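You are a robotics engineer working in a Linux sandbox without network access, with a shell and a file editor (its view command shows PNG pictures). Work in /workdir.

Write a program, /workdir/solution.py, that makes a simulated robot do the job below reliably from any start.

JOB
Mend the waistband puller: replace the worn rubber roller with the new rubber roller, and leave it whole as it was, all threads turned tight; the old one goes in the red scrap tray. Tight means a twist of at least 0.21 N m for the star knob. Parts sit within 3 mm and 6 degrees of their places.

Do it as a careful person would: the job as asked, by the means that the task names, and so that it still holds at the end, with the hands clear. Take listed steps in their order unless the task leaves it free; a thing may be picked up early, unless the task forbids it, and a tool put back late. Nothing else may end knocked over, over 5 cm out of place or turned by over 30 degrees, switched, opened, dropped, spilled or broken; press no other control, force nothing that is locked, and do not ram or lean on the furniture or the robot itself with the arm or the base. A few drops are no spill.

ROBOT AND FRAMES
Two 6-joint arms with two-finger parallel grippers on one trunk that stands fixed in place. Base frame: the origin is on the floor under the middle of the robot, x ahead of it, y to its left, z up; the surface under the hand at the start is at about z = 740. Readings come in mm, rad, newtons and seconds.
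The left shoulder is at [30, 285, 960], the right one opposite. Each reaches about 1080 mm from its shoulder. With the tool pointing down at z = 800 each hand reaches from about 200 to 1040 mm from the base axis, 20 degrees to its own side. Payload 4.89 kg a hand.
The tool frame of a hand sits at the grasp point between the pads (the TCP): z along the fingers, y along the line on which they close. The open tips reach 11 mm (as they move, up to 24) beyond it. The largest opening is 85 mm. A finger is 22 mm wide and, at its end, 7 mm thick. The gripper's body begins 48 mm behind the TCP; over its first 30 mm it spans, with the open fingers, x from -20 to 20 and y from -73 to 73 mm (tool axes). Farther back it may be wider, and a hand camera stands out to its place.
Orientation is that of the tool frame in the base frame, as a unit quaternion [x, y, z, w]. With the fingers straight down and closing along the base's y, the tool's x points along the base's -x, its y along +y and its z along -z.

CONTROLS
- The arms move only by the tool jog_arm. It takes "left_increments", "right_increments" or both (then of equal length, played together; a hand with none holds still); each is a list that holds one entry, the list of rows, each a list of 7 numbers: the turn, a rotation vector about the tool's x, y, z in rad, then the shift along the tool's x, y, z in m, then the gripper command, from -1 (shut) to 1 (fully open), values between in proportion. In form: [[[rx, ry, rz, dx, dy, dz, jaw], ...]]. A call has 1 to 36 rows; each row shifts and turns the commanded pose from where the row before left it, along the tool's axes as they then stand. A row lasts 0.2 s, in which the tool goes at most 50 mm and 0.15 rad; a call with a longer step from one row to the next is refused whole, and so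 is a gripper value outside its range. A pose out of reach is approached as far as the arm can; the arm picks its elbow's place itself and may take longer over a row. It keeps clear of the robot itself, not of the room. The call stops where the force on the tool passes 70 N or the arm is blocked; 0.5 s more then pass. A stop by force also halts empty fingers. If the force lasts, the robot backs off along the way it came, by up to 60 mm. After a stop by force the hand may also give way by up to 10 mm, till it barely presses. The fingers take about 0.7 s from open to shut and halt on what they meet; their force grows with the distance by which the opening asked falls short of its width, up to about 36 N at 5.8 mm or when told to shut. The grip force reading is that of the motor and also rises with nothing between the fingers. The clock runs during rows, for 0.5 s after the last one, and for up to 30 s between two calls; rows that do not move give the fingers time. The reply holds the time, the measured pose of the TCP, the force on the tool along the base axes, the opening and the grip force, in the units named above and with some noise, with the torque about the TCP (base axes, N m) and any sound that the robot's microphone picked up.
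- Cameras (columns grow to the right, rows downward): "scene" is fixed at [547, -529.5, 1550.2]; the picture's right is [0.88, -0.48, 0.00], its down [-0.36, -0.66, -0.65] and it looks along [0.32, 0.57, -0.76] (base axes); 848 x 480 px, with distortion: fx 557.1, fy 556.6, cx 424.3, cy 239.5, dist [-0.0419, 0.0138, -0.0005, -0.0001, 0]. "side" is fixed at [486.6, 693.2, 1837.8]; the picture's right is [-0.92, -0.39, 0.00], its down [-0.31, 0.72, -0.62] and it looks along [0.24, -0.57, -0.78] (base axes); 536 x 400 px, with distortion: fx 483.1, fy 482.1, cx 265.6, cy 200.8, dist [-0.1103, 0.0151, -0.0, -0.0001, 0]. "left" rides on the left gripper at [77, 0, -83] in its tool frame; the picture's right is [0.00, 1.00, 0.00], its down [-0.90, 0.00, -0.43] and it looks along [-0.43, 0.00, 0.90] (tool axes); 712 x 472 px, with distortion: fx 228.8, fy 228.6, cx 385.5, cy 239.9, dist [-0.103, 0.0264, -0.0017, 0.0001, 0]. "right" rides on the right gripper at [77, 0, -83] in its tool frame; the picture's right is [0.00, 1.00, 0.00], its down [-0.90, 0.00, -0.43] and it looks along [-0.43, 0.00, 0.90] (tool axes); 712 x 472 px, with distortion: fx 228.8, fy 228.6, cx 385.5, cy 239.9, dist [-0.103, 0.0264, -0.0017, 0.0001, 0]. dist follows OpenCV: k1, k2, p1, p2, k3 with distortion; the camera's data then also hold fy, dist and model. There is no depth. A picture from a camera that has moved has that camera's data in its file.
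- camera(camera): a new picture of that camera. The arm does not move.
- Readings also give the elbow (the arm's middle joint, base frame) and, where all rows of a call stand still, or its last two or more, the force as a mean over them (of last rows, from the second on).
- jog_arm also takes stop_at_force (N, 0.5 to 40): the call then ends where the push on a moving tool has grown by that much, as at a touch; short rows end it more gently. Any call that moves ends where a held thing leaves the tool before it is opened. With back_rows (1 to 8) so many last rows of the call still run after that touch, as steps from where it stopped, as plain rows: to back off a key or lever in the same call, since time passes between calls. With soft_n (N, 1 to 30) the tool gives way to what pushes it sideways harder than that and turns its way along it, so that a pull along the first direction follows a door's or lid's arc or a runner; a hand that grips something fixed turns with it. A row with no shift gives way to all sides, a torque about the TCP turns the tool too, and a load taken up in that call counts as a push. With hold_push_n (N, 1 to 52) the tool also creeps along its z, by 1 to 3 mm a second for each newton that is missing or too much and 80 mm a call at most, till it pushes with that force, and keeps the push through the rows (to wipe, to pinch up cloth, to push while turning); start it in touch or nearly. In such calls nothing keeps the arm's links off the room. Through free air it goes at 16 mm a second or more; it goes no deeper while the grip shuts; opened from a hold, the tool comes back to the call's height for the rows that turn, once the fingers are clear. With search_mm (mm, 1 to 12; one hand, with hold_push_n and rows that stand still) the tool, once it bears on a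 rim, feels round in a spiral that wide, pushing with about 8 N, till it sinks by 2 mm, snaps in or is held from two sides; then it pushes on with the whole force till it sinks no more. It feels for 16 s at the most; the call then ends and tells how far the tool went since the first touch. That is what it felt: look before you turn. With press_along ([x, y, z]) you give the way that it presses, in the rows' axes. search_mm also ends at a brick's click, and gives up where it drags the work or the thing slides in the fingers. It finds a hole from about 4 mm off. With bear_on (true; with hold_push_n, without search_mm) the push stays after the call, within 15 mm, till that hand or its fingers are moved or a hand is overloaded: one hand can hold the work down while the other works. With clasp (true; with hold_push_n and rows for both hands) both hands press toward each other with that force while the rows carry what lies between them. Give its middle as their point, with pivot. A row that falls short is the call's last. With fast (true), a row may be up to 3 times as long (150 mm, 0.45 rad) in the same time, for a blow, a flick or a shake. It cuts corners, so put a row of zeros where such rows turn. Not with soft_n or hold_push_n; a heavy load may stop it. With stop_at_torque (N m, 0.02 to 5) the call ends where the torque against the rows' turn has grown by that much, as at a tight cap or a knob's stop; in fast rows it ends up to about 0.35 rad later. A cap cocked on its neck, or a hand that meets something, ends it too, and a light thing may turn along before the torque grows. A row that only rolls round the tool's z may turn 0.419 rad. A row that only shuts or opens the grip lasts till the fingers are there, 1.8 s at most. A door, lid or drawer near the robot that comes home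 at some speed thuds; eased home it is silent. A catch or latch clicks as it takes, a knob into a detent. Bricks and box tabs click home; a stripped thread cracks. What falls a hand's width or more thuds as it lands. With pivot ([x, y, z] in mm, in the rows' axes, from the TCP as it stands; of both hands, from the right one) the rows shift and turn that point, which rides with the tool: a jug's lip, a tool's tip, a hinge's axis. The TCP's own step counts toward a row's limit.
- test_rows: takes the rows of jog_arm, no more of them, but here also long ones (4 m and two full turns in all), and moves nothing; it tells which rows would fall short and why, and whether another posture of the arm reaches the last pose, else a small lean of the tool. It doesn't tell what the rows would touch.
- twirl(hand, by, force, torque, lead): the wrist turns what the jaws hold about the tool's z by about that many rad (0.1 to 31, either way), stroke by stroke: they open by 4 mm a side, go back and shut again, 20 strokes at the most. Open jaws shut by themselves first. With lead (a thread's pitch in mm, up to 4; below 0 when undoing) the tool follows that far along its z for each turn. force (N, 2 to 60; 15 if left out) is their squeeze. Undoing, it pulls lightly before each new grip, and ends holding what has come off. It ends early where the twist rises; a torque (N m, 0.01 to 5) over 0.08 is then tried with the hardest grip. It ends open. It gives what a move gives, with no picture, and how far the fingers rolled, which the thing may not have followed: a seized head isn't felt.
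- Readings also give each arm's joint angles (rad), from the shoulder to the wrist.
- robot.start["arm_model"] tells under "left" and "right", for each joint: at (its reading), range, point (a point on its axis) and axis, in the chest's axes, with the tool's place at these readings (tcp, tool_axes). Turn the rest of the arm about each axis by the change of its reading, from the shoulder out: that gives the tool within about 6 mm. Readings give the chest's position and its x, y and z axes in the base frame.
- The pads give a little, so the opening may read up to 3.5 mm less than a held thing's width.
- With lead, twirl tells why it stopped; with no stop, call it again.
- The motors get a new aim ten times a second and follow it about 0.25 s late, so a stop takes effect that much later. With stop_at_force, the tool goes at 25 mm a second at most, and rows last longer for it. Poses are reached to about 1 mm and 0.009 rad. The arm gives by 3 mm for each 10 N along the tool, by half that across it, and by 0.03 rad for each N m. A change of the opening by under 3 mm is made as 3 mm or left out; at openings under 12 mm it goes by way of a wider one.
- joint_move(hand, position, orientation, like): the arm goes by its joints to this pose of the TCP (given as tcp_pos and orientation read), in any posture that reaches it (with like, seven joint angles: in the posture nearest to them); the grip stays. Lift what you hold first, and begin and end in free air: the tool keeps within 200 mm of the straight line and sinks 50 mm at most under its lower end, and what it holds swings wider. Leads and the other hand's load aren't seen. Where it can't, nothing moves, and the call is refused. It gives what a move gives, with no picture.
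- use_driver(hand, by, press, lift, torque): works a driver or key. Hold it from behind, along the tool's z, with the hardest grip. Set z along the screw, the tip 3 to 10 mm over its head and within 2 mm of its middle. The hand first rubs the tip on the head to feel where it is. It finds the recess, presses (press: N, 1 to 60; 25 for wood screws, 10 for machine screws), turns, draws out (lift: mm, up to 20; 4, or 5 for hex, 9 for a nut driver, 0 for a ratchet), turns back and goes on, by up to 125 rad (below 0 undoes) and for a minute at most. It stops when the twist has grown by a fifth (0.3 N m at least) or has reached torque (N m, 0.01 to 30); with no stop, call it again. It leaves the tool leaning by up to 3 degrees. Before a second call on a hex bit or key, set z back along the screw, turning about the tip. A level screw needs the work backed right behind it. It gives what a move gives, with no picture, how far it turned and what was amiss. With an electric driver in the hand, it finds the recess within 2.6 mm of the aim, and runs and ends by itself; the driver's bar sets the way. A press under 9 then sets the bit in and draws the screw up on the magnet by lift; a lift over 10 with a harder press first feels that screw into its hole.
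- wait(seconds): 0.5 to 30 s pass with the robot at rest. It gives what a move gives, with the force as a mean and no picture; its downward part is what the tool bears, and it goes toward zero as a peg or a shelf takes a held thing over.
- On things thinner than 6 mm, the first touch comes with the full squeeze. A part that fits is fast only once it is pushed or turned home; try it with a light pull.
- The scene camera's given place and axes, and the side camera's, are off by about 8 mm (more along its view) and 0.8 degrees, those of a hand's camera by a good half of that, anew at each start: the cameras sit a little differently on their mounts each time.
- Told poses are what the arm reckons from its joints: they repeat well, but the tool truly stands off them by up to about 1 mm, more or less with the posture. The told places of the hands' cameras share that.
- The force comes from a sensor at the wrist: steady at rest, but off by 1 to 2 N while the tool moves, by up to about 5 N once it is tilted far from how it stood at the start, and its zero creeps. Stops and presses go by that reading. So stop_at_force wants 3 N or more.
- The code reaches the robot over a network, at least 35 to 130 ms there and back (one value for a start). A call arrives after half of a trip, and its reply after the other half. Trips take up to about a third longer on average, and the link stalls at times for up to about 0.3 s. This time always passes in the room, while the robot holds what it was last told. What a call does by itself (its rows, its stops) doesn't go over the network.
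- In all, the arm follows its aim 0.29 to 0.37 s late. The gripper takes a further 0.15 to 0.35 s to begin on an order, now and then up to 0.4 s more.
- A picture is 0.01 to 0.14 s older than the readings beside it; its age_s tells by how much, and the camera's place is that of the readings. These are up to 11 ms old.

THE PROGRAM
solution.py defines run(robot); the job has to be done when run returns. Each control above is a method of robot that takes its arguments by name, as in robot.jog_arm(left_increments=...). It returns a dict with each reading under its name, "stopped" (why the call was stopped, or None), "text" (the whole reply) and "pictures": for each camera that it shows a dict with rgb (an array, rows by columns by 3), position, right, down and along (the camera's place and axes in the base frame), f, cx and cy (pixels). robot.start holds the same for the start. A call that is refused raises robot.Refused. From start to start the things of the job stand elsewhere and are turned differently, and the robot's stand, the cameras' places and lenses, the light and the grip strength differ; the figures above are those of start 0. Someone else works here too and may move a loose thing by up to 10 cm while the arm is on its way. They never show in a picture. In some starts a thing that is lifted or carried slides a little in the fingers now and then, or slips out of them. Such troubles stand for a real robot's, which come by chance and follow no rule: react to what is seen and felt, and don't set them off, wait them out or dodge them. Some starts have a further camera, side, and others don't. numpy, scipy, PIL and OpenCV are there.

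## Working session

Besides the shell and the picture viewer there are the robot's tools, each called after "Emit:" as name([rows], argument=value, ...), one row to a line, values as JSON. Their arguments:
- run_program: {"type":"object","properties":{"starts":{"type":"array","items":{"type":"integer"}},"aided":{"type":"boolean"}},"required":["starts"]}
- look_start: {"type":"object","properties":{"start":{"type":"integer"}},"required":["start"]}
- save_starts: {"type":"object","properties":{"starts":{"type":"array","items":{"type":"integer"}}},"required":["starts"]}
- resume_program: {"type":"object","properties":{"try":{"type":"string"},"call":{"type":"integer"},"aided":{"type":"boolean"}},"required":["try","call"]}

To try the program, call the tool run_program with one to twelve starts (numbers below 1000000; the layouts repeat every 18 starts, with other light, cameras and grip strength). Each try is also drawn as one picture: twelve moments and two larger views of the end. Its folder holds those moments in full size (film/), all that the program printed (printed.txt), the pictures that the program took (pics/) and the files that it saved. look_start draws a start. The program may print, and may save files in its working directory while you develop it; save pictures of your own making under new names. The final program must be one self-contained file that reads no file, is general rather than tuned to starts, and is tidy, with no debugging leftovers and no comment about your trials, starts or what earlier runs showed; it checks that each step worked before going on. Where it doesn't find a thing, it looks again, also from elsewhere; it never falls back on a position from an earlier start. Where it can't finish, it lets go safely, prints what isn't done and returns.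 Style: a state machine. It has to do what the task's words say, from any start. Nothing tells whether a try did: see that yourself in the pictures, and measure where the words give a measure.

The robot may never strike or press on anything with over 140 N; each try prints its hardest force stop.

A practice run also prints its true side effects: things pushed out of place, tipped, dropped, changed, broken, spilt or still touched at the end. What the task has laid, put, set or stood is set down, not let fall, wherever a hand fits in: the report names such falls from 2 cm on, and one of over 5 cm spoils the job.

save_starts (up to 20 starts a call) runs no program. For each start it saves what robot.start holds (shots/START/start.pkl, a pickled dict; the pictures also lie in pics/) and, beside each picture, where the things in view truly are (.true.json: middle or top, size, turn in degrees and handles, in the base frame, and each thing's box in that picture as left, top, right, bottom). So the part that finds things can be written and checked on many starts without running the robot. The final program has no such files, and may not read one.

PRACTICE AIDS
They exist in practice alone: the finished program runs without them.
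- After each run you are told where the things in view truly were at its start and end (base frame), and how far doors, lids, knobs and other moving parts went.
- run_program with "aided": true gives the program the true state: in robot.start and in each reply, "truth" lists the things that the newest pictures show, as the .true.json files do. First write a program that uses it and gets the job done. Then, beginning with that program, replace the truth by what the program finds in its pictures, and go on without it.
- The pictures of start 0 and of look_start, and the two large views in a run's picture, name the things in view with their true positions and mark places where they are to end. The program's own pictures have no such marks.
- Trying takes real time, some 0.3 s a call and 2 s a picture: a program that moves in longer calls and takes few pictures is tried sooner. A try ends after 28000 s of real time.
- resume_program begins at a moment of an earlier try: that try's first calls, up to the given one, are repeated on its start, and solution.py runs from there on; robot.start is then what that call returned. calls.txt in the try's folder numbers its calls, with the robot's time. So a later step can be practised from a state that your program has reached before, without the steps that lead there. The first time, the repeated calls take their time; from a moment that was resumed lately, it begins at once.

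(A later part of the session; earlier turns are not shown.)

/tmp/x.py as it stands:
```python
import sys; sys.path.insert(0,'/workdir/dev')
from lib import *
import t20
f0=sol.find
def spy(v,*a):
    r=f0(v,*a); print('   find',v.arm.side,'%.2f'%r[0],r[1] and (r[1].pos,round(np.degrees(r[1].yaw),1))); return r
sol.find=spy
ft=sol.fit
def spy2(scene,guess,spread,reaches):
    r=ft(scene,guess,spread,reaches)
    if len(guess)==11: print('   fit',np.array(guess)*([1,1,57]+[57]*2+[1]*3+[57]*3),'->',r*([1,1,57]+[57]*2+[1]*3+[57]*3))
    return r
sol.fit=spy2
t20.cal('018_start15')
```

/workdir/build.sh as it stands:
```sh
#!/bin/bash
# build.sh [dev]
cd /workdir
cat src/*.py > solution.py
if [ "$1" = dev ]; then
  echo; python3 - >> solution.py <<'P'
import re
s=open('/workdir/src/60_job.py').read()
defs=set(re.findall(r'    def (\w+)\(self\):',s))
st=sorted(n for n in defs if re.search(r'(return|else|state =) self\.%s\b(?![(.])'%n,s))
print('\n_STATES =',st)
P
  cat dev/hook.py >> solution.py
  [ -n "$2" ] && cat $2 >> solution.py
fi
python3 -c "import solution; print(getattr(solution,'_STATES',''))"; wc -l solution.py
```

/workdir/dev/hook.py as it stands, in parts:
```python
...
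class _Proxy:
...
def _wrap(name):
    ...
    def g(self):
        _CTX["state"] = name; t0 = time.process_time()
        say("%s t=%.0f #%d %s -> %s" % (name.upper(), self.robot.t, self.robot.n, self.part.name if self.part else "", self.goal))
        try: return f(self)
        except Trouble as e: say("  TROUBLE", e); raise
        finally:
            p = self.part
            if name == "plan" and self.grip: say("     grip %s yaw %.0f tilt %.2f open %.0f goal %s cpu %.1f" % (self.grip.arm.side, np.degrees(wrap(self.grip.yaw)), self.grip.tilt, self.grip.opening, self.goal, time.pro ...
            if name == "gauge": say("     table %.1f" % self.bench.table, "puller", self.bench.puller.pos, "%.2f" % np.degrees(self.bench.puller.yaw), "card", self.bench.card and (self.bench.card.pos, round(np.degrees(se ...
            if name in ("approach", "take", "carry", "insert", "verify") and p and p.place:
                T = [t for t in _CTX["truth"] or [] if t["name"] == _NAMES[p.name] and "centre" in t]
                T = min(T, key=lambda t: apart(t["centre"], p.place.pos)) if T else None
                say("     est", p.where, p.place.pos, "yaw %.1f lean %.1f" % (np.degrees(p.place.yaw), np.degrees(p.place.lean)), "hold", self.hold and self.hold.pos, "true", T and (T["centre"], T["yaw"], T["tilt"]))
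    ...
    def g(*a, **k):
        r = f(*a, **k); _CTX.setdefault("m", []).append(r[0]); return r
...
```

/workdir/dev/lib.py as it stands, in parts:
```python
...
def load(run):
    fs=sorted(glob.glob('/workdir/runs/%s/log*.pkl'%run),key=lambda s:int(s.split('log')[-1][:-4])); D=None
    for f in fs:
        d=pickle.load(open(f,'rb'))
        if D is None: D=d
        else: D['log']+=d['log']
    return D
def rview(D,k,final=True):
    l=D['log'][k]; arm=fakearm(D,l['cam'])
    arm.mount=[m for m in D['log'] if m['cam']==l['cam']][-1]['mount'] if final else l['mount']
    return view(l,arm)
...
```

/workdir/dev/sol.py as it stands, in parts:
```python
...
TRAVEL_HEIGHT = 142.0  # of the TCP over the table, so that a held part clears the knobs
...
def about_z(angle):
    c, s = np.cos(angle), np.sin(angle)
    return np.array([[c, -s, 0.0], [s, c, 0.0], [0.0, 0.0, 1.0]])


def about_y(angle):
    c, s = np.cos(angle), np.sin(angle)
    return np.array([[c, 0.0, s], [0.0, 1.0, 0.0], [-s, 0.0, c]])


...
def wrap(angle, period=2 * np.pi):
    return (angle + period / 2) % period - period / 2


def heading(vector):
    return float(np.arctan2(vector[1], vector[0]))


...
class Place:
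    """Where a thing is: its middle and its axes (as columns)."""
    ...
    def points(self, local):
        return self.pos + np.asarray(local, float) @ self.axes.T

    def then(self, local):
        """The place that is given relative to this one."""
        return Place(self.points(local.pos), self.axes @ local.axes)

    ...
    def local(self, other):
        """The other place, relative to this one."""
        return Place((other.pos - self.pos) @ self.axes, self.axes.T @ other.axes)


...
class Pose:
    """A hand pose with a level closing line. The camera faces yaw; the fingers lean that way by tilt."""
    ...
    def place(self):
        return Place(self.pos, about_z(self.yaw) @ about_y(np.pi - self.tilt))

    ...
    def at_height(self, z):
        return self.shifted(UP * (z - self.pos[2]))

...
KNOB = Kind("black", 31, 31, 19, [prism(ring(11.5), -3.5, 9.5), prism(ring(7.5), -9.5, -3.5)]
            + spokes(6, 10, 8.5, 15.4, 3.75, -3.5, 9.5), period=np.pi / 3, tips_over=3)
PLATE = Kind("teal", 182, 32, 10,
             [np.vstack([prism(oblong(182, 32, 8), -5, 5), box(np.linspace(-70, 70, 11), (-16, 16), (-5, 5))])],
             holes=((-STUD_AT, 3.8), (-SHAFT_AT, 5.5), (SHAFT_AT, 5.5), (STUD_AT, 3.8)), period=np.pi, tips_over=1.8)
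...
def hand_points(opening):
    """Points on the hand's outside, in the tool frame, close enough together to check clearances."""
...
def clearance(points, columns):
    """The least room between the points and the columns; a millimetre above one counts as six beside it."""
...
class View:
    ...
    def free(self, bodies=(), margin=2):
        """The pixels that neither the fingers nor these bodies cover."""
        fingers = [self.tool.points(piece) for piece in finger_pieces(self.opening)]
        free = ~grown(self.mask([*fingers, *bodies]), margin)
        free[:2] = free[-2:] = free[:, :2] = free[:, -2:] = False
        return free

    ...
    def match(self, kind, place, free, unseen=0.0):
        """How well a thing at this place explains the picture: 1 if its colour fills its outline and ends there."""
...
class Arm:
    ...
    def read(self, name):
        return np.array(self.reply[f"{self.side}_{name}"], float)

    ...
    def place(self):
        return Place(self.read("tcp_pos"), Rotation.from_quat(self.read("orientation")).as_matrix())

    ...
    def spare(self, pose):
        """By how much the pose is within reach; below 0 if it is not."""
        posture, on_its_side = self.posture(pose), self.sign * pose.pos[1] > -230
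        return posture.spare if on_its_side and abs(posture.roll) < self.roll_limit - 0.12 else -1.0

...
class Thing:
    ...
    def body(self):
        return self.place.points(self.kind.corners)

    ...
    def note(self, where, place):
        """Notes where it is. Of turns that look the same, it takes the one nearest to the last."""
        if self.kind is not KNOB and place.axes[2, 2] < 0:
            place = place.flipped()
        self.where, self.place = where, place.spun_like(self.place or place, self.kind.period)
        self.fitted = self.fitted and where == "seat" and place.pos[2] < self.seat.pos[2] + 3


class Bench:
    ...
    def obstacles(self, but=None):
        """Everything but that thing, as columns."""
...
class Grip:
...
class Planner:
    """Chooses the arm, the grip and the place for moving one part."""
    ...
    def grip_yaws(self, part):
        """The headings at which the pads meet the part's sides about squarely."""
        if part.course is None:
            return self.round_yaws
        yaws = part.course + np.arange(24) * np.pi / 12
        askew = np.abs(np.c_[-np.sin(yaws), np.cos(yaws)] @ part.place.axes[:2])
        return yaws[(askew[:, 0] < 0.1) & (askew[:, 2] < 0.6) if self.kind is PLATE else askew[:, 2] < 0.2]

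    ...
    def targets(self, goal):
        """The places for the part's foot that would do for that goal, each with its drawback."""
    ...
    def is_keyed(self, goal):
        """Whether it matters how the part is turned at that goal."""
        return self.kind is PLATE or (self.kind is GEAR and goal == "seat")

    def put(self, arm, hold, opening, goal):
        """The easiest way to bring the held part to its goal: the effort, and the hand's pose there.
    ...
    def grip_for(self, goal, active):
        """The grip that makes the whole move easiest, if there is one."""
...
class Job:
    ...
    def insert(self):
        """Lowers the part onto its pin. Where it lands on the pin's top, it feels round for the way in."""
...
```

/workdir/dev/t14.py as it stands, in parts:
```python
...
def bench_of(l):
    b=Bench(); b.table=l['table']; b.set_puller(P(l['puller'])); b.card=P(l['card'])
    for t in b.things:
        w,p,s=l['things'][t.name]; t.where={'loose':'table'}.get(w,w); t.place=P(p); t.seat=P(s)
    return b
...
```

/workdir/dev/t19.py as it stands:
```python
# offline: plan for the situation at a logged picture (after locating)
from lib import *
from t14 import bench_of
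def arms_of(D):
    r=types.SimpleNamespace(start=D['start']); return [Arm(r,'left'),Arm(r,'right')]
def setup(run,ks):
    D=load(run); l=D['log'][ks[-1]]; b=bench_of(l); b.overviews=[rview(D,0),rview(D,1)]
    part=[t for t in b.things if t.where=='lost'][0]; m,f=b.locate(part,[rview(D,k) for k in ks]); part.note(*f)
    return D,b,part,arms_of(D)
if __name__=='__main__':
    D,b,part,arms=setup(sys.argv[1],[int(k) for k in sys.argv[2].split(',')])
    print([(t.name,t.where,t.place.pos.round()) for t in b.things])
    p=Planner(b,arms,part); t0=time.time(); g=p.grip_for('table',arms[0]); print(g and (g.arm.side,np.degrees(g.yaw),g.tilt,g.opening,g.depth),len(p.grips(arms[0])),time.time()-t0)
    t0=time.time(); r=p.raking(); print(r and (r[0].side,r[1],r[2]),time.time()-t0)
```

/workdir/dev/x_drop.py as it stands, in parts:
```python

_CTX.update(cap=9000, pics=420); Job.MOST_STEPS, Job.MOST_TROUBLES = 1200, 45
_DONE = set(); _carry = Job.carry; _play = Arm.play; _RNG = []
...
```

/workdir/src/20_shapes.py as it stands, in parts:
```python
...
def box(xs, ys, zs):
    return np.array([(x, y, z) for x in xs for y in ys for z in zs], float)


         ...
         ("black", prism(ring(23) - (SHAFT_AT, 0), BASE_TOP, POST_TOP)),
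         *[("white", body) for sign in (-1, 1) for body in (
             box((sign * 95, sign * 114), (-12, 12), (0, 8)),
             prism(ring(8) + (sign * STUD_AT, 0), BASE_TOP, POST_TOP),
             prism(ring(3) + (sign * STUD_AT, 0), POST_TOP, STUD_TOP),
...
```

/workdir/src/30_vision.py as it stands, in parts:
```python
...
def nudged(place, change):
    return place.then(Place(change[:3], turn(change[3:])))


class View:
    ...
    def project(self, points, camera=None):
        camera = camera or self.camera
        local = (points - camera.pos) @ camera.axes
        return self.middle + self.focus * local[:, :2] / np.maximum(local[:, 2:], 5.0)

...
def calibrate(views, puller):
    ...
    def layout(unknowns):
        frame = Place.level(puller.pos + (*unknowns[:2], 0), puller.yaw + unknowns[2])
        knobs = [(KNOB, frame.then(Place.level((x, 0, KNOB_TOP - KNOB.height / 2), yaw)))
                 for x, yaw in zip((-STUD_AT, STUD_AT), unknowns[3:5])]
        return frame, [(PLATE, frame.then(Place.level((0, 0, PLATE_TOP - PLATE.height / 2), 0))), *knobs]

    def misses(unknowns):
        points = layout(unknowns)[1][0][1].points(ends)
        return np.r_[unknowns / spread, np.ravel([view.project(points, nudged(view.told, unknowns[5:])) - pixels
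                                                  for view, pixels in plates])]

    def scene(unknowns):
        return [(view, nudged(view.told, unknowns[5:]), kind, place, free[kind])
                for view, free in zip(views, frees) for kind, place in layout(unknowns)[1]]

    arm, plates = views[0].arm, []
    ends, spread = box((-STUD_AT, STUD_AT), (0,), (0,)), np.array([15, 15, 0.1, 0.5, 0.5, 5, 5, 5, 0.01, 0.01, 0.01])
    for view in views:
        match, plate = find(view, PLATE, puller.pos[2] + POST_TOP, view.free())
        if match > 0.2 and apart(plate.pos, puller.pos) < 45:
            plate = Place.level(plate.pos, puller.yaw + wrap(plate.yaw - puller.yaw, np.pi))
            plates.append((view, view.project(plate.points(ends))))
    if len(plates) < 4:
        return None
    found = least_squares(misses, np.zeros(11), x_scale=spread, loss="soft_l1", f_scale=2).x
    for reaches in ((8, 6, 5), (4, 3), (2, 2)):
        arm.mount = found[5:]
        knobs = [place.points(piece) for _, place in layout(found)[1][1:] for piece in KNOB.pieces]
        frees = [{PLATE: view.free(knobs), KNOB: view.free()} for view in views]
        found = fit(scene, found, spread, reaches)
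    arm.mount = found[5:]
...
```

```bash
cd /workdir && cp -r src dev/src_018 && python3 - <<'E'
import re
def sub(f,a,b):
    s=open(f).read(); assert s.count(a)==1,(f,a,s.count(a)); open(f,'w').write(s.replace(a,b))
sub('src/30_vision.py','''        points = layout(unknowns)[1][0][1].points(ends)
        return np.r_[unknowns / spread, np.ravel([view.project(points, nudged(view.told, unknowns[5:])) - pixels
                                                  for view, pixels in plates])]
''','''        points = layout(unknowns)[1][0][1].points(ends)
        return np.r_[unknowns / spread, np.ravel([
            (view.project(points, nudged(view.told, unknowns[5:])) - pixels) @ weights
            for view, pixels, weights in plates])]
''')
sub('src/30_vision.py','''            plates.append((view, view.project(plate.points(ends))))
''','''            pixels = view.project(plate.points(ends))
            lengthwise = about_z(heading(pixels[1] - pixels[0]))[:2, :2]
            plates.append((view, pixels, lengthwise * (0.06, 1)))  # the knobs hide where the plate ends
''')
sub('src/20_shapes.py','''         *[("white", body) for sign in (-1, 1) for body in (
             box((sign * 95, sign * 114), (-12, 12), (0, 8)),
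''','''         *[(colour, box((sign * 95, sign * 114), (-12, 12), (0, 8)))  # steel feet, which may look either way
           for sign in (-1, 1) for colour in ("black", "white")],
         *[("white", body) for sign in (-1, 1) for body in (
''')
E
python3 /tmp/x.py | grep -v find; time python3 dev/t20.py $(ls runs | grep -E "^01[5-8]")
```

```text
   fit [ 4.94  0.72 -0.12  0.    0.    0.49  2.54  3.6  -0.13 -0.   -0.12] -> [ 3.94 -1.72 -0.07 19.29 19.43  0.86  0.71  7.05 -0.34 -0.08 -0.24]
   fit [ 3.94 -1.72 -0.07 19.29 19.43  0.86  0.71  7.05 -0.34 -0.08 -0.24] -> [ 3.88 -1.74 -0.05 19.27 19.55  0.87  0.64  7.09 -0.35 -0.08 -0.25]
   fit [ 3.88 -1.74 -0.05 19.27 19.55  0.87  0.64  7.09 -0.35 -0.08 -0.25] -> [ 3.83 -1.72 -0.01 19.27 19.67  0.85  0.55  7.2  -0.37 -0.07 -0.27]
   fit [-1.1  -1.58  0.08 -0.   -0.   -0.86 -0.59  1.18 -0.12 -0.07 -0.07] -> [-0.09  1.12  0.09 19.59 19.53 -0.08  0.4  -2.6  -0.05 -0.27 -0.13]
   fit [-0.09  1.12  0.09 19.59 19.53 -0.08  0.4  -2.6  -0.05 -0.27 -0.13] -> [-0.16  1.09  0.03 19.56 19.5  -0.17  0.28 -2.56 -0.08 -0.26 -0.06]
   fit [-0.16  1.09  0.03 19.56 19.5  -0.17  0.28 -2.56 -0.08 -0.26 -0.06] -> [-0.2   1.12  0.02 19.64 19.45 -0.28  0.24 -2.49 -0.08 -0.24 -0.05]
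   fit [ 1.01  3.93 -0.16  0.   -0.    0.44  2.24  4.23 -0.19  0.   -0.08] -> [ 0.33 -1.07 -0.11 18.69 19.38  0.94  0.9   6.42 -0.37 -0.1  -0.23]
   fit [ 0.33 -1.07 -0.11 18.69 19.38  0.94  0.9   6.42 -0.37 -0.1  -0.23] -> [ 0.3  -1.16 -0.12 19.27 19.52  0.84  0.94  6.55 -0.35 -0.09 -0.19]
   fit [ 0.3  -1.16 -0.12 19.27 19.52  0.84  0.94  6.55 -0.35 -0.09 -0.19] -> [ 0.2  -1.15 -0.06 19.25 19.46  0.9   0.71  6.67 -0.39 -0.09 -0.24]
   fit [-1.15 -1.85  0.18  0.   -0.   -0.83 -0.45  0.63 -0.15 -0.06 -0.08] -> [-0.08  1.21  0.18 19.59 19.54 -0.07  0.56 -3.15 -0.08 -0.26 -0.18]
   fit [-0.08  1.21  0.18 19.59 19.54 -0.07  0.56 -3.15 -0.08 -0.26 -0.18] -> [-0.13  1.2   0.16 19.58 19.53 -0.17  0.5  -3.1  -0.09 -0.24 -0.15]
   fit [-0.13  1.2   0.16 19.58 19.53 -0.17  0.5  -3.1  -0.09 -0.24 -0.15] -> [-0.19  1.2   0.1  19.59 19.49 -0.35  0.38 -3.08 -0.12 -0.21 -0.08]
018_start15 r 92 96 96 96 97 | l 87 96 96 96 97 | r 91 96 96 96 97 | l 87 96 96 95 97 [820.3  50.  740.6]
015_start1 r 84 96 95 95 98 | l 79 96 92 95 91 | r 84 96 95 95 98 | l 79 95 92 96 91 [ 870.3 -100.2  740.6]
015_start13 r 93 97 96 94 97 | l 88 96 93 97 95 | r 93 96 96 94 97 | l 88 96 94 97 95 [870.  -99.3 740.6]
015_start7 r 85 98 97 96 98 | l 90 96 95 94 94 | r 85 98 95 95 97 | l 90 96 95 94 93 [870.5   0.2 740.6]
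016_start1 r 84 96 96 95 98 | l 87 96 91 95 90 | r 84 95 95 95 98 | l 87 96 91 95 90 [ 870.3 -100.2  740.6]
016_start12 r 88 97 97 96 99 | l 87 97 98 97 98 | r 88 97 97 97 99 | l 85 98 97 97 98 [819.8 -49.6 740.6]
016_start13 r 94 97 95 94 97 | l 88 97 94 97 95 | r 95 97 96 94 97 | l 88 97 93 97 95 [870.1 -99.1 740.6]
016_start14 r 92 99 98 96 99 | l 83 96 96 96 98 | r 93 99 98 96 99 | l 85 96 97 96 97 [869.9 100.4 740.6]
016_start17 r 93 97 97 96 99 | l 87 96 97 97 96 | r 93 98 97 96 99 | l 88 97 97 96 96 [819.7   0.  740.6]
016_start6 r 84 96 97 94 97 | l 94 97 94 97 97 | r 84 97 97 94 97 | l 94 97 94 96 97 [820.1 150.4 740.6]
016_start7 r 87 97 96 95 98 | l 87 96 94 94 93 | r 86 97 96 95 98 | l 87 96 94 94 92 [870.2   0.1 740.6]
016_start8 r 90 98 98 95 98 | l 86 97 94 96 94 | r 90 98 98 95 98 | l 86 97 94 96 94 [ 820.3 -149.5  740.6]
017_start11 r 95 97 98 97 99 | l 91 99 97 99 98 | r 95 97 98 97 99 | l 91 99 97 99 98 [870.6 -99.7 740.6]
017_start15 r 90 96 97 95 97 | l 87 97 95 96 97 | r 90 96 97 96 97 | l 87 97 95 96 97 [820.3  50.  740.6]
017_start2 r 91 97 96 95 97 | l 97 97 96 96 96 | r 91 96 96 94 98 | l 97 97 96 96 96 [820.1   0.2 740.6]
017_start4 r 90 98 97 97 98 | l 93 98 96 97 97 | r 90 98 97 98 98 | l 93 97 96 96 97 [820.7 100.8 740.6]
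018_start11 r 95 98 98 97 98 | l 93 99 97 99 98 | r 95 98 98 97 99 | l 92 99 97 99 98 [870.6 -99.6 740.6]
018_start15 r 92 96 96 96 97 | l 87 96 96 96 97 | r 91 96 96 96 97 | l 87 96 96 95 97 [820.3  50.  740.6]
018_start3 r 86 96 97 93 97 | l 89 96 95 95 96 | r 87 96 97 93 97 | l 89 96 95 96 97 [870.2  99.9 740.6]
018_start9 r 94 98 98 95 98 | l 94 98 95 98 97 | r 96 97 97 95 98 | l 92 97 95 98 97 [870.6 -99.1 740.6]
real	3m31.810s
user	5m14.670s
sys	0m1.900s
```

```bash
cd /workdir && cat > dev/ed.py <<'E'
def sub(f,a,b):
    f='/workdir/src/'+[x for x in __import__('os').listdir('/workdir/src') if x.startswith(str(f))][0]
    s=open(f).read(); assert s.count(a)==1,(f,a,s.count(a)); open(f,'w').write(s.replace(a,b))
E
python3 - <<'E'
import sys; sys.path.insert(0,'dev')
from ed import sub
sub(30,'''    agreeing = sum(view.match(*plate, free[PLATE]) > 0.85 for view, free in zip(views, frees))
    return frame if agreeing >= max(4, len(views) - 1) else None
''','''    matches = [view.match(*plate, free[PLATE]) for view, free in zip(views, frees)]
    return frame if np.percentile(matches, 35) > 0.84 else None
''')
sub(50,'''    depth: float = 1.0  # the share of the way from the thing's middle to its foot that the fingertips go down

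    def pose(self, thing):
        """The pose in which the pads cover the thing's middle, with their lowest corners clear of its foot."""
        room = self.depth * (thing.place.pos[2] - thing.body[:, 2].min() - thing.kind.tips_over)
        sine = abs(np.sin(self.tilt))
        from_edge = min(11.0, 0.5 * room / max(sine, 1e-6))
        from_tip = (room - from_edge * sine) / np.cos(self.tilt)
''','''    deep: bool = True  # the pads go down nearly to the thing's foot; else they take it with their very tips

    def pose(self, thing):
        """The pose in which the pads cover the thing's middle."""
        room = thing.place.pos[2] - thing.body[:, 2].min() - thing.kind.tips_over
        sine = abs(np.sin(self.tilt))
        from_edge = min(11.0, 0.5 * room / max(sine, 1e-6)) if self.deep else 11.0
        from_tip = (room - from_edge * sine) / np.cos(self.tilt) if self.deep else 0.3 * room
''')
sub(50,'''        depths = (1.0, 0.4) if part.is_awry else (1.0,)
        options = []
        for arm, yaw, tilt, margin, depth in product(self.arms, self.grip_yaws(part), tilts, (18, 9), depths):
            grip = Grip(arm, yaw, tilt, kind.width + margin, depth)
''','''        depths = (True, False) if part.is_awry else (True,)
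        options = []
        for arm, yaw, tilt, margin, deep in product(self.arms, self.grip_yaws(part), tilts, (18, 9), depths):
            grip = Grip(arm, yaw, tilt, kind.width + margin, deep)
''')
sub(50,"3 * (1 - depth)","1.5 * (not deep)")
sub(50,'''            lowest = part.points(self.kind.corners)[:, 2].min()
            if goal != "seat":
                lowest -= np.clip(lowest + 1 - hand.points(hand_points(self.kind.width))[:, 2].min(), 0, 4)
''','''            lowest = part.points(self.kind.corners)[:, 2].min()
            overhang = lowest + 1 - hand.points(hand_points(self.kind.width))[:, 2].min()
            gap = 0.0 if goal == "seat" else np.clip(overhang, 0, 10)  # under the part when the fingertips are down
''')
sub(50,'''                pose = Pose(foot.pos - about_z(yaw) @ (*part.pos[:2], lowest), yaw, tilt)
                turned = 6.0 * (goal == "seat" and self.is_keyed(goal) and yaw != yaws[0])
                options.append((self.effort(arm, pose, opening, self.kind.width) + penalty + drawback + turned, pose))
''','''                pose = Pose(foot.pos - about_z(yaw) @ (*part.pos[:2], lowest - gap), yaw, tilt)
                turned = goal == "seat" and self.is_keyed(goal) and yaw != yaws[0]
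                effort = self.effort(arm, pose, opening, self.kind.width)
                options.append((effort + penalty + drawback + 0.6 * gap + 6 * turned, pose))
''')
E
cat > dev/t21.py <<'E'
# offline: righting plans over a sweep
from lib import *
from t14 import bench_of
from t19 import arms_of
D=load('018_start15'); k=[i for i,l in enumerate(D['log']) if l['tag']=='search'][0]; arms=arms_of(D)
rng=np.random.default_rng(int(sys.argv[1]))
for n in range(int(sys.argv[2])):
    b=bench_of(D['log'][k]); b.overviews=[rview(D,0),rview(D,1)]
    part=b.knobs[0]; lean=[0.72,np.pi/2,np.pi][n%3]; z={0.72:12,np.pi/2:15.5,np.pi:9.5}[lean]; c=rng.uniform(-np.pi,np.pi)
    while True:
        pos=np.array([rng.uniform(500,950),rng.uniform(-300,300),b.table+z])
        if clearance(pos[None],b.obstacles(part))>17: break
    part.note('astray' if lean<1 else 'table',Place(pos,about_z(c)@about_y(lean)))
    t0=time.time(); p=Planner(b,arms,part); g=p.grip_for('table',arms[0])
    if not g: print(pos.round(),'lean %.0f c %.0f'%(np.degrees(lean),np.degrees(c)),'NO GRIP'); continue
    hold=g.pose(part).place.local(part.place); e,pose=p.put(g.arm,hold,g.opening,'table'); end=pose.place.then(hold)
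    print(pos.round(),'lean %.0f c %.0f'%(np.degrees(lean),np.degrees(c)),g.arm.side,'yaw %.0f tilt %.2f open %.0f deep %d'%(np.degrees(wrap(g.yaw)),g.tilt,g.opening,g.deep),'-> tilt %.2f lean %.0f gap %.1f'%(pose.tilt,np.degrees(end.lean),end.points(KNOB.corners)[:,2].min()-b.table),'cpu %.1f'%(time.time()-t0))
E
python3 dev/t21.py 1 36
```

```text
[ 928. -214.  753.] lean 41 c 4 right yaw 19 tilt 0.00 open 49 deep 0 -> tilt 0.70 lean 10 gap 0.0 cpu 17.1
[640. -46. 756.] lean 90 c 162 right yaw 162 tilt -1.00 open 49 deep 0 -> tilt 0.57 lean 0 gap 0.6 cpu 17.8
[684.  30. 750.] lean 180 c 118 right yaw 105 tilt -1.00 open 49 deep 1 -> tilt 0.57 lean 90 gap 0.4 cpu 8.4
[648. 173. 753.] lean 41 c -170 left yaw -5 tilt 0.38 open 49 deep 1 -> tilt -0.32 lean 10 gap 0.0 cpu 31.3
[ 704. -220.  756.] lean 90 c -71 right yaw -71 tilt 0.00 open 49 deep 1 -> tilt 0.00 lean 90 gap 0.0 cpu 13.5
[ 592. -143.  750.] lean 180 c -35 left yaw 30 tilt -1.00 open 49 deep 1 -> tilt 0.57 lean 90 gap 0.4 cpu 8.3
[626.  -9. 753.] lean 41 c 90 left yaw -75 tilt 0.38 open 49 deep 1 -> tilt -0.32 lean 10 gap 0.0 cpu 43.7
[933. 135. 756.] lean 90 c 173 left yaw -7 tilt 0.14 open 49 deep 0 -> tilt 0.14 lean 90 gap 0.0 cpu 0.5
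[ 625. -204.  750.] lean 180 c 15 right yaw 15 tilt -1.00 open 49 deep 1 -> tilt 0.57 lean 90 gap 0.5 cpu 8.3
[ 732. -230.  753.] lean 41 c 169 left yaw -26 tilt 0.38 open 49 deep 1 -> tilt -0.32 lean 10 gap 0.0 cpu 7.2
[ 913. -276.  756.] lean 90 c 44 right yaw 44 tilt 0.00 open 49 deep 1 -> tilt 0.00 lean 90 gap 0.0 cpu 7.4
[ 707. -263.  750.] lean 180 c 10 right yaw 0 tilt 0.78 open 49 deep 1 -> tilt -0.79 lean 90 gap 1.1 cpu 4.6
[884.  56. 753.] lean 41 c 51 NO GRIP
[878.   6. 756.] lean 90 c -86 NO GRIP
[ 839. -211.  750.] lean 180 c 4 right yaw 120 tilt -1.00 open 49 deep 1 -> tilt 0.57 lean 90 gap 0.4 cpu 6.4
[807. 172. 753.] lean 41 c 115 left yaw -80 tilt 0.52 open 49 deep 1 -> tilt -0.18 lean 10 gap 0.0 cpu 8.0
[ 861. -185.  756.] lean 90 c -111 right yaw -111 tilt -1.00 open 49 deep 0 -> tilt 0.57 lean 0 gap 0.6 cpu 9.7
[894. -17. 750.] lean 180 c -151 right yaw -75 tilt -1.00 open 49 deep 1 -> tilt 0.57 lean 90 gap 0.5 cpu 3.2
[503.  87. 753.] lean 41 c -81 left yaw -66 tilt -0.66 open 49 deep 1 -> tilt 0.04 lean 10 gap 0.0 cpu 48.1
[ 876. -131.  756.] lean 90 c 79 right yaw 79 tilt 0.00 open 49 deep 1 -> tilt 0.00 lean 90 gap 0.0 cpu 7.5
[788. 183. 750.] lean 180 c -103 left yaw -45 tilt 0.66 open 49 deep 1 -> tilt -0.91 lean 90 gap 1.2 cpu 7.1
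[568. -11. 753.] lean 41 c 167 left yaw -28 tilt 0.38 open 49 deep 1 -> tilt -0.32 lean 10 gap 0.0 cpu 39.0
[690.  54. 756.] lean 90 c 142 left yaw 142 tilt -1.00 open 49 deep 0 -> tilt 0.57 lean 0 gap 0.6 cpu 18.6
[ 797. -153.  750.] lean 180 c -171 left yaw -180 tilt -1.00 open 49 deep 1 -> tilt 0.57 lean 90 gap 0.4 cpu 7.4
[595. 199. 753.] lean 41 c 97 left yaw -68 tilt 0.38 open 49 deep 1 -> tilt -0.32 lean 10 gap 0.0 cpu 39.9
[ 871. -201.  756.] lean 90 c -157 right yaw -157 tilt -0.78 open 49 deep 0 -> tilt 0.79 lean 0 gap 1.9 cpu 6.4
[643. 115. 750.] lean 180 c -45 left yaw 15 tilt -1.00 open 49 deep 1 -> tilt 0.57 lean 90 gap 0.5 cpu 8.3
[ 678. -297.  753.] lean 41 c -116 right yaw 49 tilt 0.38 open 49 deep 1 -> tilt -0.32 lean 10 gap 0.0 cpu 28.4
[ 690. -236.  756.] lean 90 c -86 right yaw -86 tilt 0.00 open 49 deep 1 -> tilt 0.00 lean 90 gap 0.0 cpu 11.3
[671. 135. 750.] lean 180 c 48 left yaw 30 tilt -1.00 open 49 deep 1 -> tilt 0.57 lean 90 gap 0.6 cpu 8.8
[694. 220. 753.] lean 41 c 55 left yaw 40 tilt -0.66 open 49 deep 1 -> tilt 0.04 lean 10 gap 0.0 cpu 31.7
[865. -95. 756.] lean 90 c 48 right yaw 48 tilt 0.38 open 49 deep 1 -> tilt 0.38 lean 90 gap 0.0 cpu 4.0
[588. 298. 750.] lean 180 c 16 left yaw 0 tilt -1.00 open 49 deep 1 -> tilt 0.57 lean 90 gap 0.5 cpu 5.1
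[ 616. -256.  753.] lean 41 c -92 right yaw -77 tilt -0.66 open 49 deep 1 -> tilt 0.04 lean 10 gap 0.0 cpu 24.9
[558. -74. 756.] lean 90 c -87 left yaw -87 tilt -0.90 open 49 deep 0 -> tilt 0.67 lean 0 gap 1.3 cpu 27.4
[764. 204. 750.] lean 180 c -28 left yaw -150 tilt -1.00 open 49 deep 1 -> tilt 0.57 lean 90 gap 0.4 cpu 8.1
```

```bash
cd /workdir && python3 - <<'E'
import sys; sys.path.insert(0,'dev')
from ed import sub
sub(50,'''    def grip_yaws(self, part):
        """The headings at which the pads meet the part's sides about squarely."""
        if part.course is None:
            return self.round_yaws
        yaws = part.course + np.arange(24) * np.pi / 12
        askew = np.abs(np.c_[-np.sin(yaws), np.cos(yaws)] @ part.place.axes[:2])
        return yaws[(askew[:, 0] < 0.1) & (askew[:, 2] < 0.6) if self.kind is PLATE else askew[:, 2] < 0.2]
''','''    def grip_yaws(self, part):
        """The headings at which the pads meet the part's sides about squarely, each with how far askew it is."""
        if part.course is None:
            return [(yaw, 0.0) for yaw in self.round_yaws]
        yaws = part.course + np.arange(24) * np.pi / 12
        along, _, up = np.abs(np.c_[-np.sin(yaws), np.cos(yaws)] @ part.place.axes[:2]).T
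        askews = np.maximum(2 * along, up / 3) if self.kind is PLATE else up
        return [(yaw, askew) for yaw, askew in zip(yaws, askews) if askew < 0.2]
''')
sub(50,'''        for arm, yaw, tilt, margin, deep in product(self.arms, self.grip_yaws(part), tilts, (18, 9), depths):
''','''        for arm, (yaw, askew), tilt, margin, deep in product(self.arms, self.grip_yaws(part), tilts, (18, 9), depths):
''')
sub(50,"drawback = 0.8 * (margin < 18) +","drawback = 10 * askew + 0.8 * (margin < 18) +")
sub(50,"for arm, grip_yaw in product(self.arms, self.grip_yaws(moved))]","for arm, (grip_yaw, _) in product(self.arms, self.grip_yaws(moved))]")
sub(50,'''        spare = min(arm.spare(pose), arm.spare(pose.at_height(self.bench.table + TRAVEL_HEIGHT)))
        if spare < 4 or abs(pose.tilt) > 1.05:
''','''        spare = min(arm.spare(pose), arm.spare(pose.at_height(self.bench.table + TRAVEL_HEIGHT)))
        if spare < 4:
''')
sub(50,'''        return (6 * abs(pose.tilt) + 1.5''','''        return (TILT_EFFORT * abs(pose.tilt) + 1.5''')
sub(50,'''UNDER_KNUCKLE =''','''MOST_TILT, TILT_EFFORT = 1.05, 6.0
UNDER_KNUCKLE =''')
sub(50,'''    def put(self, arm, hold, opening, goal):
        """The easiest way to bring the held part to its goal: the effort, and the hand's pose there.
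''','''    def put(self, arm, hold, opening, goal, bound=np.inf):
        """The easiest way to bring the held part to its goal, if one is under the bound: the effort and the hand's pose.
''')
sub(50,'''        options = [(np.inf, None)]
        for (penalty, tilt), (drawback, foot) in product(tilts, self.targets(goal)):
            hand = Pose''','''        options = [(np.inf, None)]
        for (penalty, tilt), (drawback, foot) in product(tilts, self.targets(goal)):
            if abs(tilt) > MOST_TILT or penalty + drawback + TILT_EFFORT * abs(tilt) > bound:
                continue
            hand = Pose''')
sub(50,'''                options.append((effort + penalty + drawback + 0.6 * gap + 6 * turned, pose))
''','''                options.append((effort + penalty + drawback + 0.6 * gap + 6 * turned, pose))
                bound = min(bound, options[-1][0])
''')
sub(50,"self.put(grip.arm, hold, grip.opening, goal)[0]","self.put(grip.arm, hold, grip.opening, goal, least - effort)[0]")
E
python3 dev/t21.py 1 36
```

```text
[ 928. -214.  753.] lean 41 c 4 right yaw 4 tilt 0.00 open 49 deep 0 -> tilt 0.72 lean 0 gap 1.0 cpu 0.9
[640. -46. 756.] lean 90 c 162 right yaw 162 tilt -1.00 open 49 deep 0 -> tilt 0.57 lean 0 gap 0.6 cpu 2.2
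[684.  30. 750.] lean 180 c 118 right yaw 105 tilt -1.00 open 49 deep 1 -> tilt 0.57 lean 90 gap 0.4 cpu 3.8
[648. 173. 753.] lean 41 c -170 left yaw 10 tilt 0.52 open 49 deep 1 -> tilt -0.20 lean 0 gap 0.0 cpu 2.9
[ 704. -220.  756.] lean 90 c -71 right yaw -71 tilt 0.00 open 49 deep 1 -> tilt 0.00 lean 90 gap 0.0 cpu 0.4
[ 592. -143.  750.] lean 180 c -35 left yaw 30 tilt -1.00 open 49 deep 1 -> tilt 0.57 lean 90 gap 0.4 cpu 4.0
[626.  -9. 753.] lean 41 c 90 left yaw -90 tilt 0.52 open 49 deep 1 -> tilt -0.20 lean 0 gap 0.0 cpu 3.5
[933. 135. 756.] lean 90 c 173 left yaw -7 tilt 0.14 open 49 deep 0 -> tilt 0.14 lean 90 gap 0.0 cpu 0.4
[ 625. -204.  750.] lean 180 c 15 right yaw 15 tilt -1.00 open 49 deep 1 -> tilt 0.57 lean 90 gap 0.5 cpu 3.8
[ 732. -230.  753.] lean 41 c 169 left yaw -26 tilt 0.38 open 49 deep 1 -> tilt -0.32 lean 10 gap 0.0 cpu 1.6
[ 913. -276.  756.] lean 90 c 44 right yaw 44 tilt 0.00 open 49 deep 1 -> tilt 0.00 lean 90 gap 0.0 cpu 0.3
[ 707. -263.  750.] lean 180 c 10 right yaw 0 tilt 0.78 open 49 deep 1 -> tilt -0.79 lean 90 gap 1.1 cpu 2.5
[884.  56. 753.] lean 41 c 51 NO GRIP
[878.   6. 756.] lean 90 c -86 NO GRIP
[ 839. -211.  750.] lean 180 c 4 right yaw 120 tilt -1.00 open 49 deep 1 -> tilt 0.57 lean 90 gap 0.4 cpu 2.7
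[807. 172. 753.] lean 41 c 115 left yaw -65 tilt 0.38 open 49 deep 1 -> tilt -0.34 lean 0 gap 1.0 cpu 1.7
[ 861. -185.  756.] lean 90 c -111 right yaw -111 tilt -1.00 open 49 deep 0 -> tilt 0.57 lean 0 gap 0.6 cpu 1.7
[894. -17. 750.] lean 180 c -151 right yaw -75 tilt -1.00 open 49 deep 1 -> tilt 0.57 lean 90 gap 0.5 cpu 2.2
[503.  87. 753.] lean 41 c -81 left yaw -81 tilt -0.66 open 49 deep 1 -> tilt 0.06 lean 0 gap 0.0 cpu 3.0
[ 876. -131.  756.] lean 90 c 79 right yaw 79 tilt 0.00 open 49 deep 1 -> tilt 0.00 lean 90 gap 0.0 cpu 0.2
[788. 183. 750.] lean 180 c -103 left yaw -45 tilt 0.66 open 49 deep 1 -> tilt -0.91 lean 90 gap 1.2 cpu 2.9
[568. -11. 753.] lean 41 c 167 left yaw -13 tilt 0.66 open 49 deep 1 -> tilt -0.06 lean 0 gap 0.0 cpu 2.9
[690.  54. 756.] lean 90 c 142 left yaw 142 tilt -1.00 open 49 deep 0 -> tilt 0.57 lean 0 gap 0.6 cpu 2.6
[ 797. -153.  750.] lean 180 c -171 left yaw -180 tilt -1.00 open 49 deep 1 -> tilt 0.57 lean 90 gap 0.4 cpu 3.0
[595. 199. 753.] lean 41 c 97 left yaw -83 tilt 0.52 open 49 deep 1 -> tilt -0.20 lean 0 gap 0.0 cpu 2.7
[ 871. -201.  756.] lean 90 c -157 right yaw -157 tilt -0.78 open 49 deep 0 -> tilt 0.79 lean 0 gap 1.9 cpu 0.9
[643. 115. 750.] lean 180 c -45 left yaw 15 tilt -1.00 open 49 deep 1 -> tilt 0.57 lean 90 gap 0.5 cpu 3.9
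[ 678. -297.  753.] lean 41 c -116 right yaw 64 tilt 0.52 open 49 deep 1 -> tilt -0.20 lean 0 gap 0.0 cpu 1.8
[ 690. -236.  756.] lean 90 c -86 right yaw -86 tilt 0.00 open 49 deep 1 -> tilt 0.00 lean 90 gap 0.0 cpu 0.3
[671. 135. 750.] lean 180 c 48 left yaw 30 tilt -1.00 open 49 deep 1 -> tilt 0.57 lean 90 gap 0.6 cpu 3.7
[694. 220. 753.] lean 41 c 55 left yaw 55 tilt -0.66 open 49 deep 1 -> tilt 0.06 lean 0 gap 0.0 cpu 2.2
[865. -95. 756.] lean 90 c 48 right yaw 48 tilt 0.38 open 49 deep 1 -> tilt 0.38 lean 90 gap 0.0 cpu 0.2
[588. 298. 750.] lean 180 c 16 left yaw 0 tilt -1.00 open 49 deep 1 -> tilt 0.57 lean 90 gap 0.5 cpu 2.4
[ 616. -256.  753.] lean 41 c -92 right yaw -92 tilt -0.66 open 49 deep 1 -> tilt 0.06 lean 0 gap 0.0 cpu 1.9
[558. -74. 756.] lean 90 c -87 left yaw -87 tilt -0.90 open 49 deep 0 -> tilt 0.67 lean 0 gap 1.3 cpu 3.1
[764. 204. 750.] lean 180 c -28 left yaw -150 tilt -1.00 open 49 deep 1 -> tilt 0.57 lean 90 gap 0.4 cpu 2.9
```

```bash
cd /workdir && sed -i 's/_CTX.update(cap=9000, pics=420)/_CTX.update(cap=7000, pics=320)/' dev/x_drop.py && ./build.sh dev dev/x_drop.py | tail -1
```

```text
1859 solution.py
```

Emit:
run_program(starts=[15,3,9,6], aided=true)

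```text
start 15: the program ran to its end; ended at 2743 s after 817 calls; force stops 0; side effects: wp roller on the floor; picture: runs/019_start15/film.png
truly, at the start (base frame, mm): new rubber roller middle [763.0, -256.0, 758.0], turned 7.0 degrees; nylon gear middle [820.0, 27.0, 806.0], turned -90.0 degrees; bearing plate middle [820.0, 50.0, 818.0], turned -90.0 degrees; star knob middle [820.0, 127.0, 832.0], turned -90.0 degrees; star knob middle [820.0, -27.0, 832.0], turned -90.0 degrees; worn rubber roller middle [820.0, 27.0, 782.0], turned -90.0 degrees; red scrap tray top [858.0, 281.0, 744.0], turned -121.0 degrees
truly, at the end (base frame, mm): 
take: something is in the way of the fingers at the second star knob
search: the new roller is nowhere to be seen
Not done: fit the new roller, fit the nylon gear, fit the bearing plate, fit the first star knob, fit the second star knob

start 3: the program ran to its end; ended at 912 s after 263 calls; force stops 0; side effects: none; picture: runs/019_start3/film.png
truly, at the start (base frame, mm): new rubber roller middle [940.0, -20.0, 758.0], turned 136.0 degrees; nylon gear middle [870.0, 77.0, 806.0], turned -90.0 degrees; bearing plate middle [870.0, 100.0, 818.0], turned -90.0 degrees; star knob middle [870.0, 177.0, 832.0], turned -90.0 degrees; star knob middle [870.0, 23.0, 832.0], turned -90.0 degrees; worn rubber roller middle [870.0, 77.0, 782.0], turned -90.0 degrees; red scrap tray top [841.0, 352.0, 744.0], turned -70.0 degrees; red scrap tray middle [841.0, 352.0, 755.0], turned -70.0 degrees
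truly, at the end (base frame, mm): new rubber roller middle [940.0, -20.0, 758.0], turned 136.0 degrees; nylon gear middle [870.0, 77.0, 806.0], turned -90.0 degrees; bearing plate middle [870.0, 100.0, 818.0], turned -90.0 degrees; star knob middle [194.0, -36.0, 61.0], turned 19.0 degrees; star knob middle [870.0, 23.0, 832.0], turned -90.0 degrees; worn rubber roller middle [870.0, 77.0, 782.0], turned -90.0 degrees; red scrap tray top [841.0, 352.0, 744.0], turned -70.0 degrees; red scrap tray middle [841.0, 352.0, 755.0], turned -70.0 degrees
search: the first star knob is nowhere to be seen
Not done: put the worn roller in the scrap tray, fit the new roller, fit the nylon gear, fit the bearing plate, fit the first star knob, fit the second star knob

start 9: the program ran to its end; ended at 4373 s after 1366 calls; force stops 0; side effects: none; picture: runs/019_start9/film.png
truly, at the start (base frame, mm): new rubber roller middle [835.0, -265.0, 758.0], turned 54.0 degrees; nylon gear middle [870.0, -123.0, 806.0], turned -90.0 degrees; bearing plate middle [870.0, -100.0, 818.0], turned -90.0 degrees; star knob middle [870.0, -23.0, 832.0], turned -90.0 degrees; star knob middle [870.0, -177.0, 832.0], turned -90.0 degrees; worn rubber roller middle [870.0, -123.0, 782.0], turned -90.0 degrees; red scrap tray top [797.0, 202.0, 744.0], turned -114.0 degrees; red scrap tray middle [797.0, 202.0, 755.0], turned -114.0 degrees
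truly, at the end (base frame, mm): new rubber roller middle [871.0, -123.0, 782.0], turned 141.0 degrees; nylon gear middle [870.0, -124.0, 806.0], turned -56.0 degrees; bearing plate middle [870.0, -100.0, 818.0], turned -90.0 degrees; star knob middle [761.0, -79.0, 756.0], turned 120.0 degrees; star knob middle [719.0, -160.0, 749.0], turned 77.0 degrees; worn rubber roller middle [798.0, 204.0, 762.0], turned -88.0 degrees; red scrap tray top [797.0, 202.0, 744.0], turned -114.0 degrees; red scrap tray middle [797.0, 202.0, 755.0], turned -114.0 degrees; puller leaflet middle [1134.0, -188.0, 873.0], turned -80.0 degrees
Traceback (most recent call last):
  File "solution.py", line 1810, in run
    try: job.work()
         ~~~~~~~~^^
  File "solution.py", line 1262, in work
    state = state()
  File "solution.py", line 1772, in g
    try: return f(self)
                ~^^^^^^
  File "solution.py", line 1421, in search
    views = [self.look_from(arm, pose) for arm, pose in tour]
             ~~~~~~~~~~~~~~^^^^^^^^^^^
  File "solution.py", line 1342, in look_from
    self.travel(arm, pose)
    ~~~~~~~~~~~^^^^^^^^^^^
  File "solution.py", line 1293, in travel
    self.travel_alone(arm, pose)
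    ~~~~~~~~~~~~~~~~~^^^^^^^^^^^
  File "solution.py", line 1305, in travel_alone
    arm.go(step, LOADED_SPEED if loaded else EMPTY_SPEED)
    ~~~~~~^^^^^^^^^^^^^^^^^^^^^^^^^^^^^^^^^^^^^^^^^^^^^^^
  File "solution.py", line 764, in go
    stopped = self.play(path)
  File "solution.py", line 744, in play
    self.reply = self.robot.jog_arm(**{f"{self.side}_increments": [chunk]}, **options)
                 ~~~~~~~~~~~~~~~~~~^^^^^^^^^^^^^^^^^^^^^^^^^^^^^^^^^^^^^^^^^^^^^^^^^^^
  File "solution.py", line 1747, in call
    if s.t > _CTX.get("cap", 3500) or len(_LOG["log"]) > _CTX.get("pics", 200): raise RuntimeError("practice cap")
                                                                                ^^^^^^^^^^^^^^^^^^^^^^^^^^^^^^^^^^
RuntimeError: practice cap

start 6: the program ran to its end; ended at 3782 s after 1077 calls; force stops 0; side effects: wp knob1 on the floor; picture: runs/019_start6/film.png
truly, at the start (base frame, mm): new rubber roller middle [822.0, -66.0, 758.0], turned -177.0 degrees; nylon gear middle [820.0, 127.0, 806.0], turned -90.0 degrees; bearing plate middle [820.0, 150.0, 818.0], turned -90.0 degrees; star knob middle [820.0, 227.0, 832.0], turned -90.0 degrees; star knob middle [820.0, 73.0, 832.0], turned -90.0 degrees; worn rubber roller middle [820.0, 127.0, 782.0], turned -90.0 degrees; red scrap tray top [856.0, 419.0, 744.0], turned -106.0 degrees; red scrap tray middle [856.0, 419.0, 755.0], turned -106.0 degrees
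truly, at the end (base frame, mm): new rubber roller middle [820.0, 126.0, 782.0], turned 165.0 degrees; nylon gear middle [821.0, 127.0, 806.0], turned -105.0 degrees; bearing plate middle [819.0, 150.0, 818.0], turned -90.0 degrees; star knob middle [820.0, 227.0, 832.0], turned -6.0 degrees; star knob middle [-4430.0, 793.0, 16.0], turned 0.0 degrees; worn rubber roller middle [857.0, 419.0, 767.0], turned -90.0 degrees; red scrap tray top [856.0, 419.0, 744.0], turned -107.0 degrees
take: the fingers missed the new roller
rake: there is no way to move the second star knob
Not done: fit the second star knob
```

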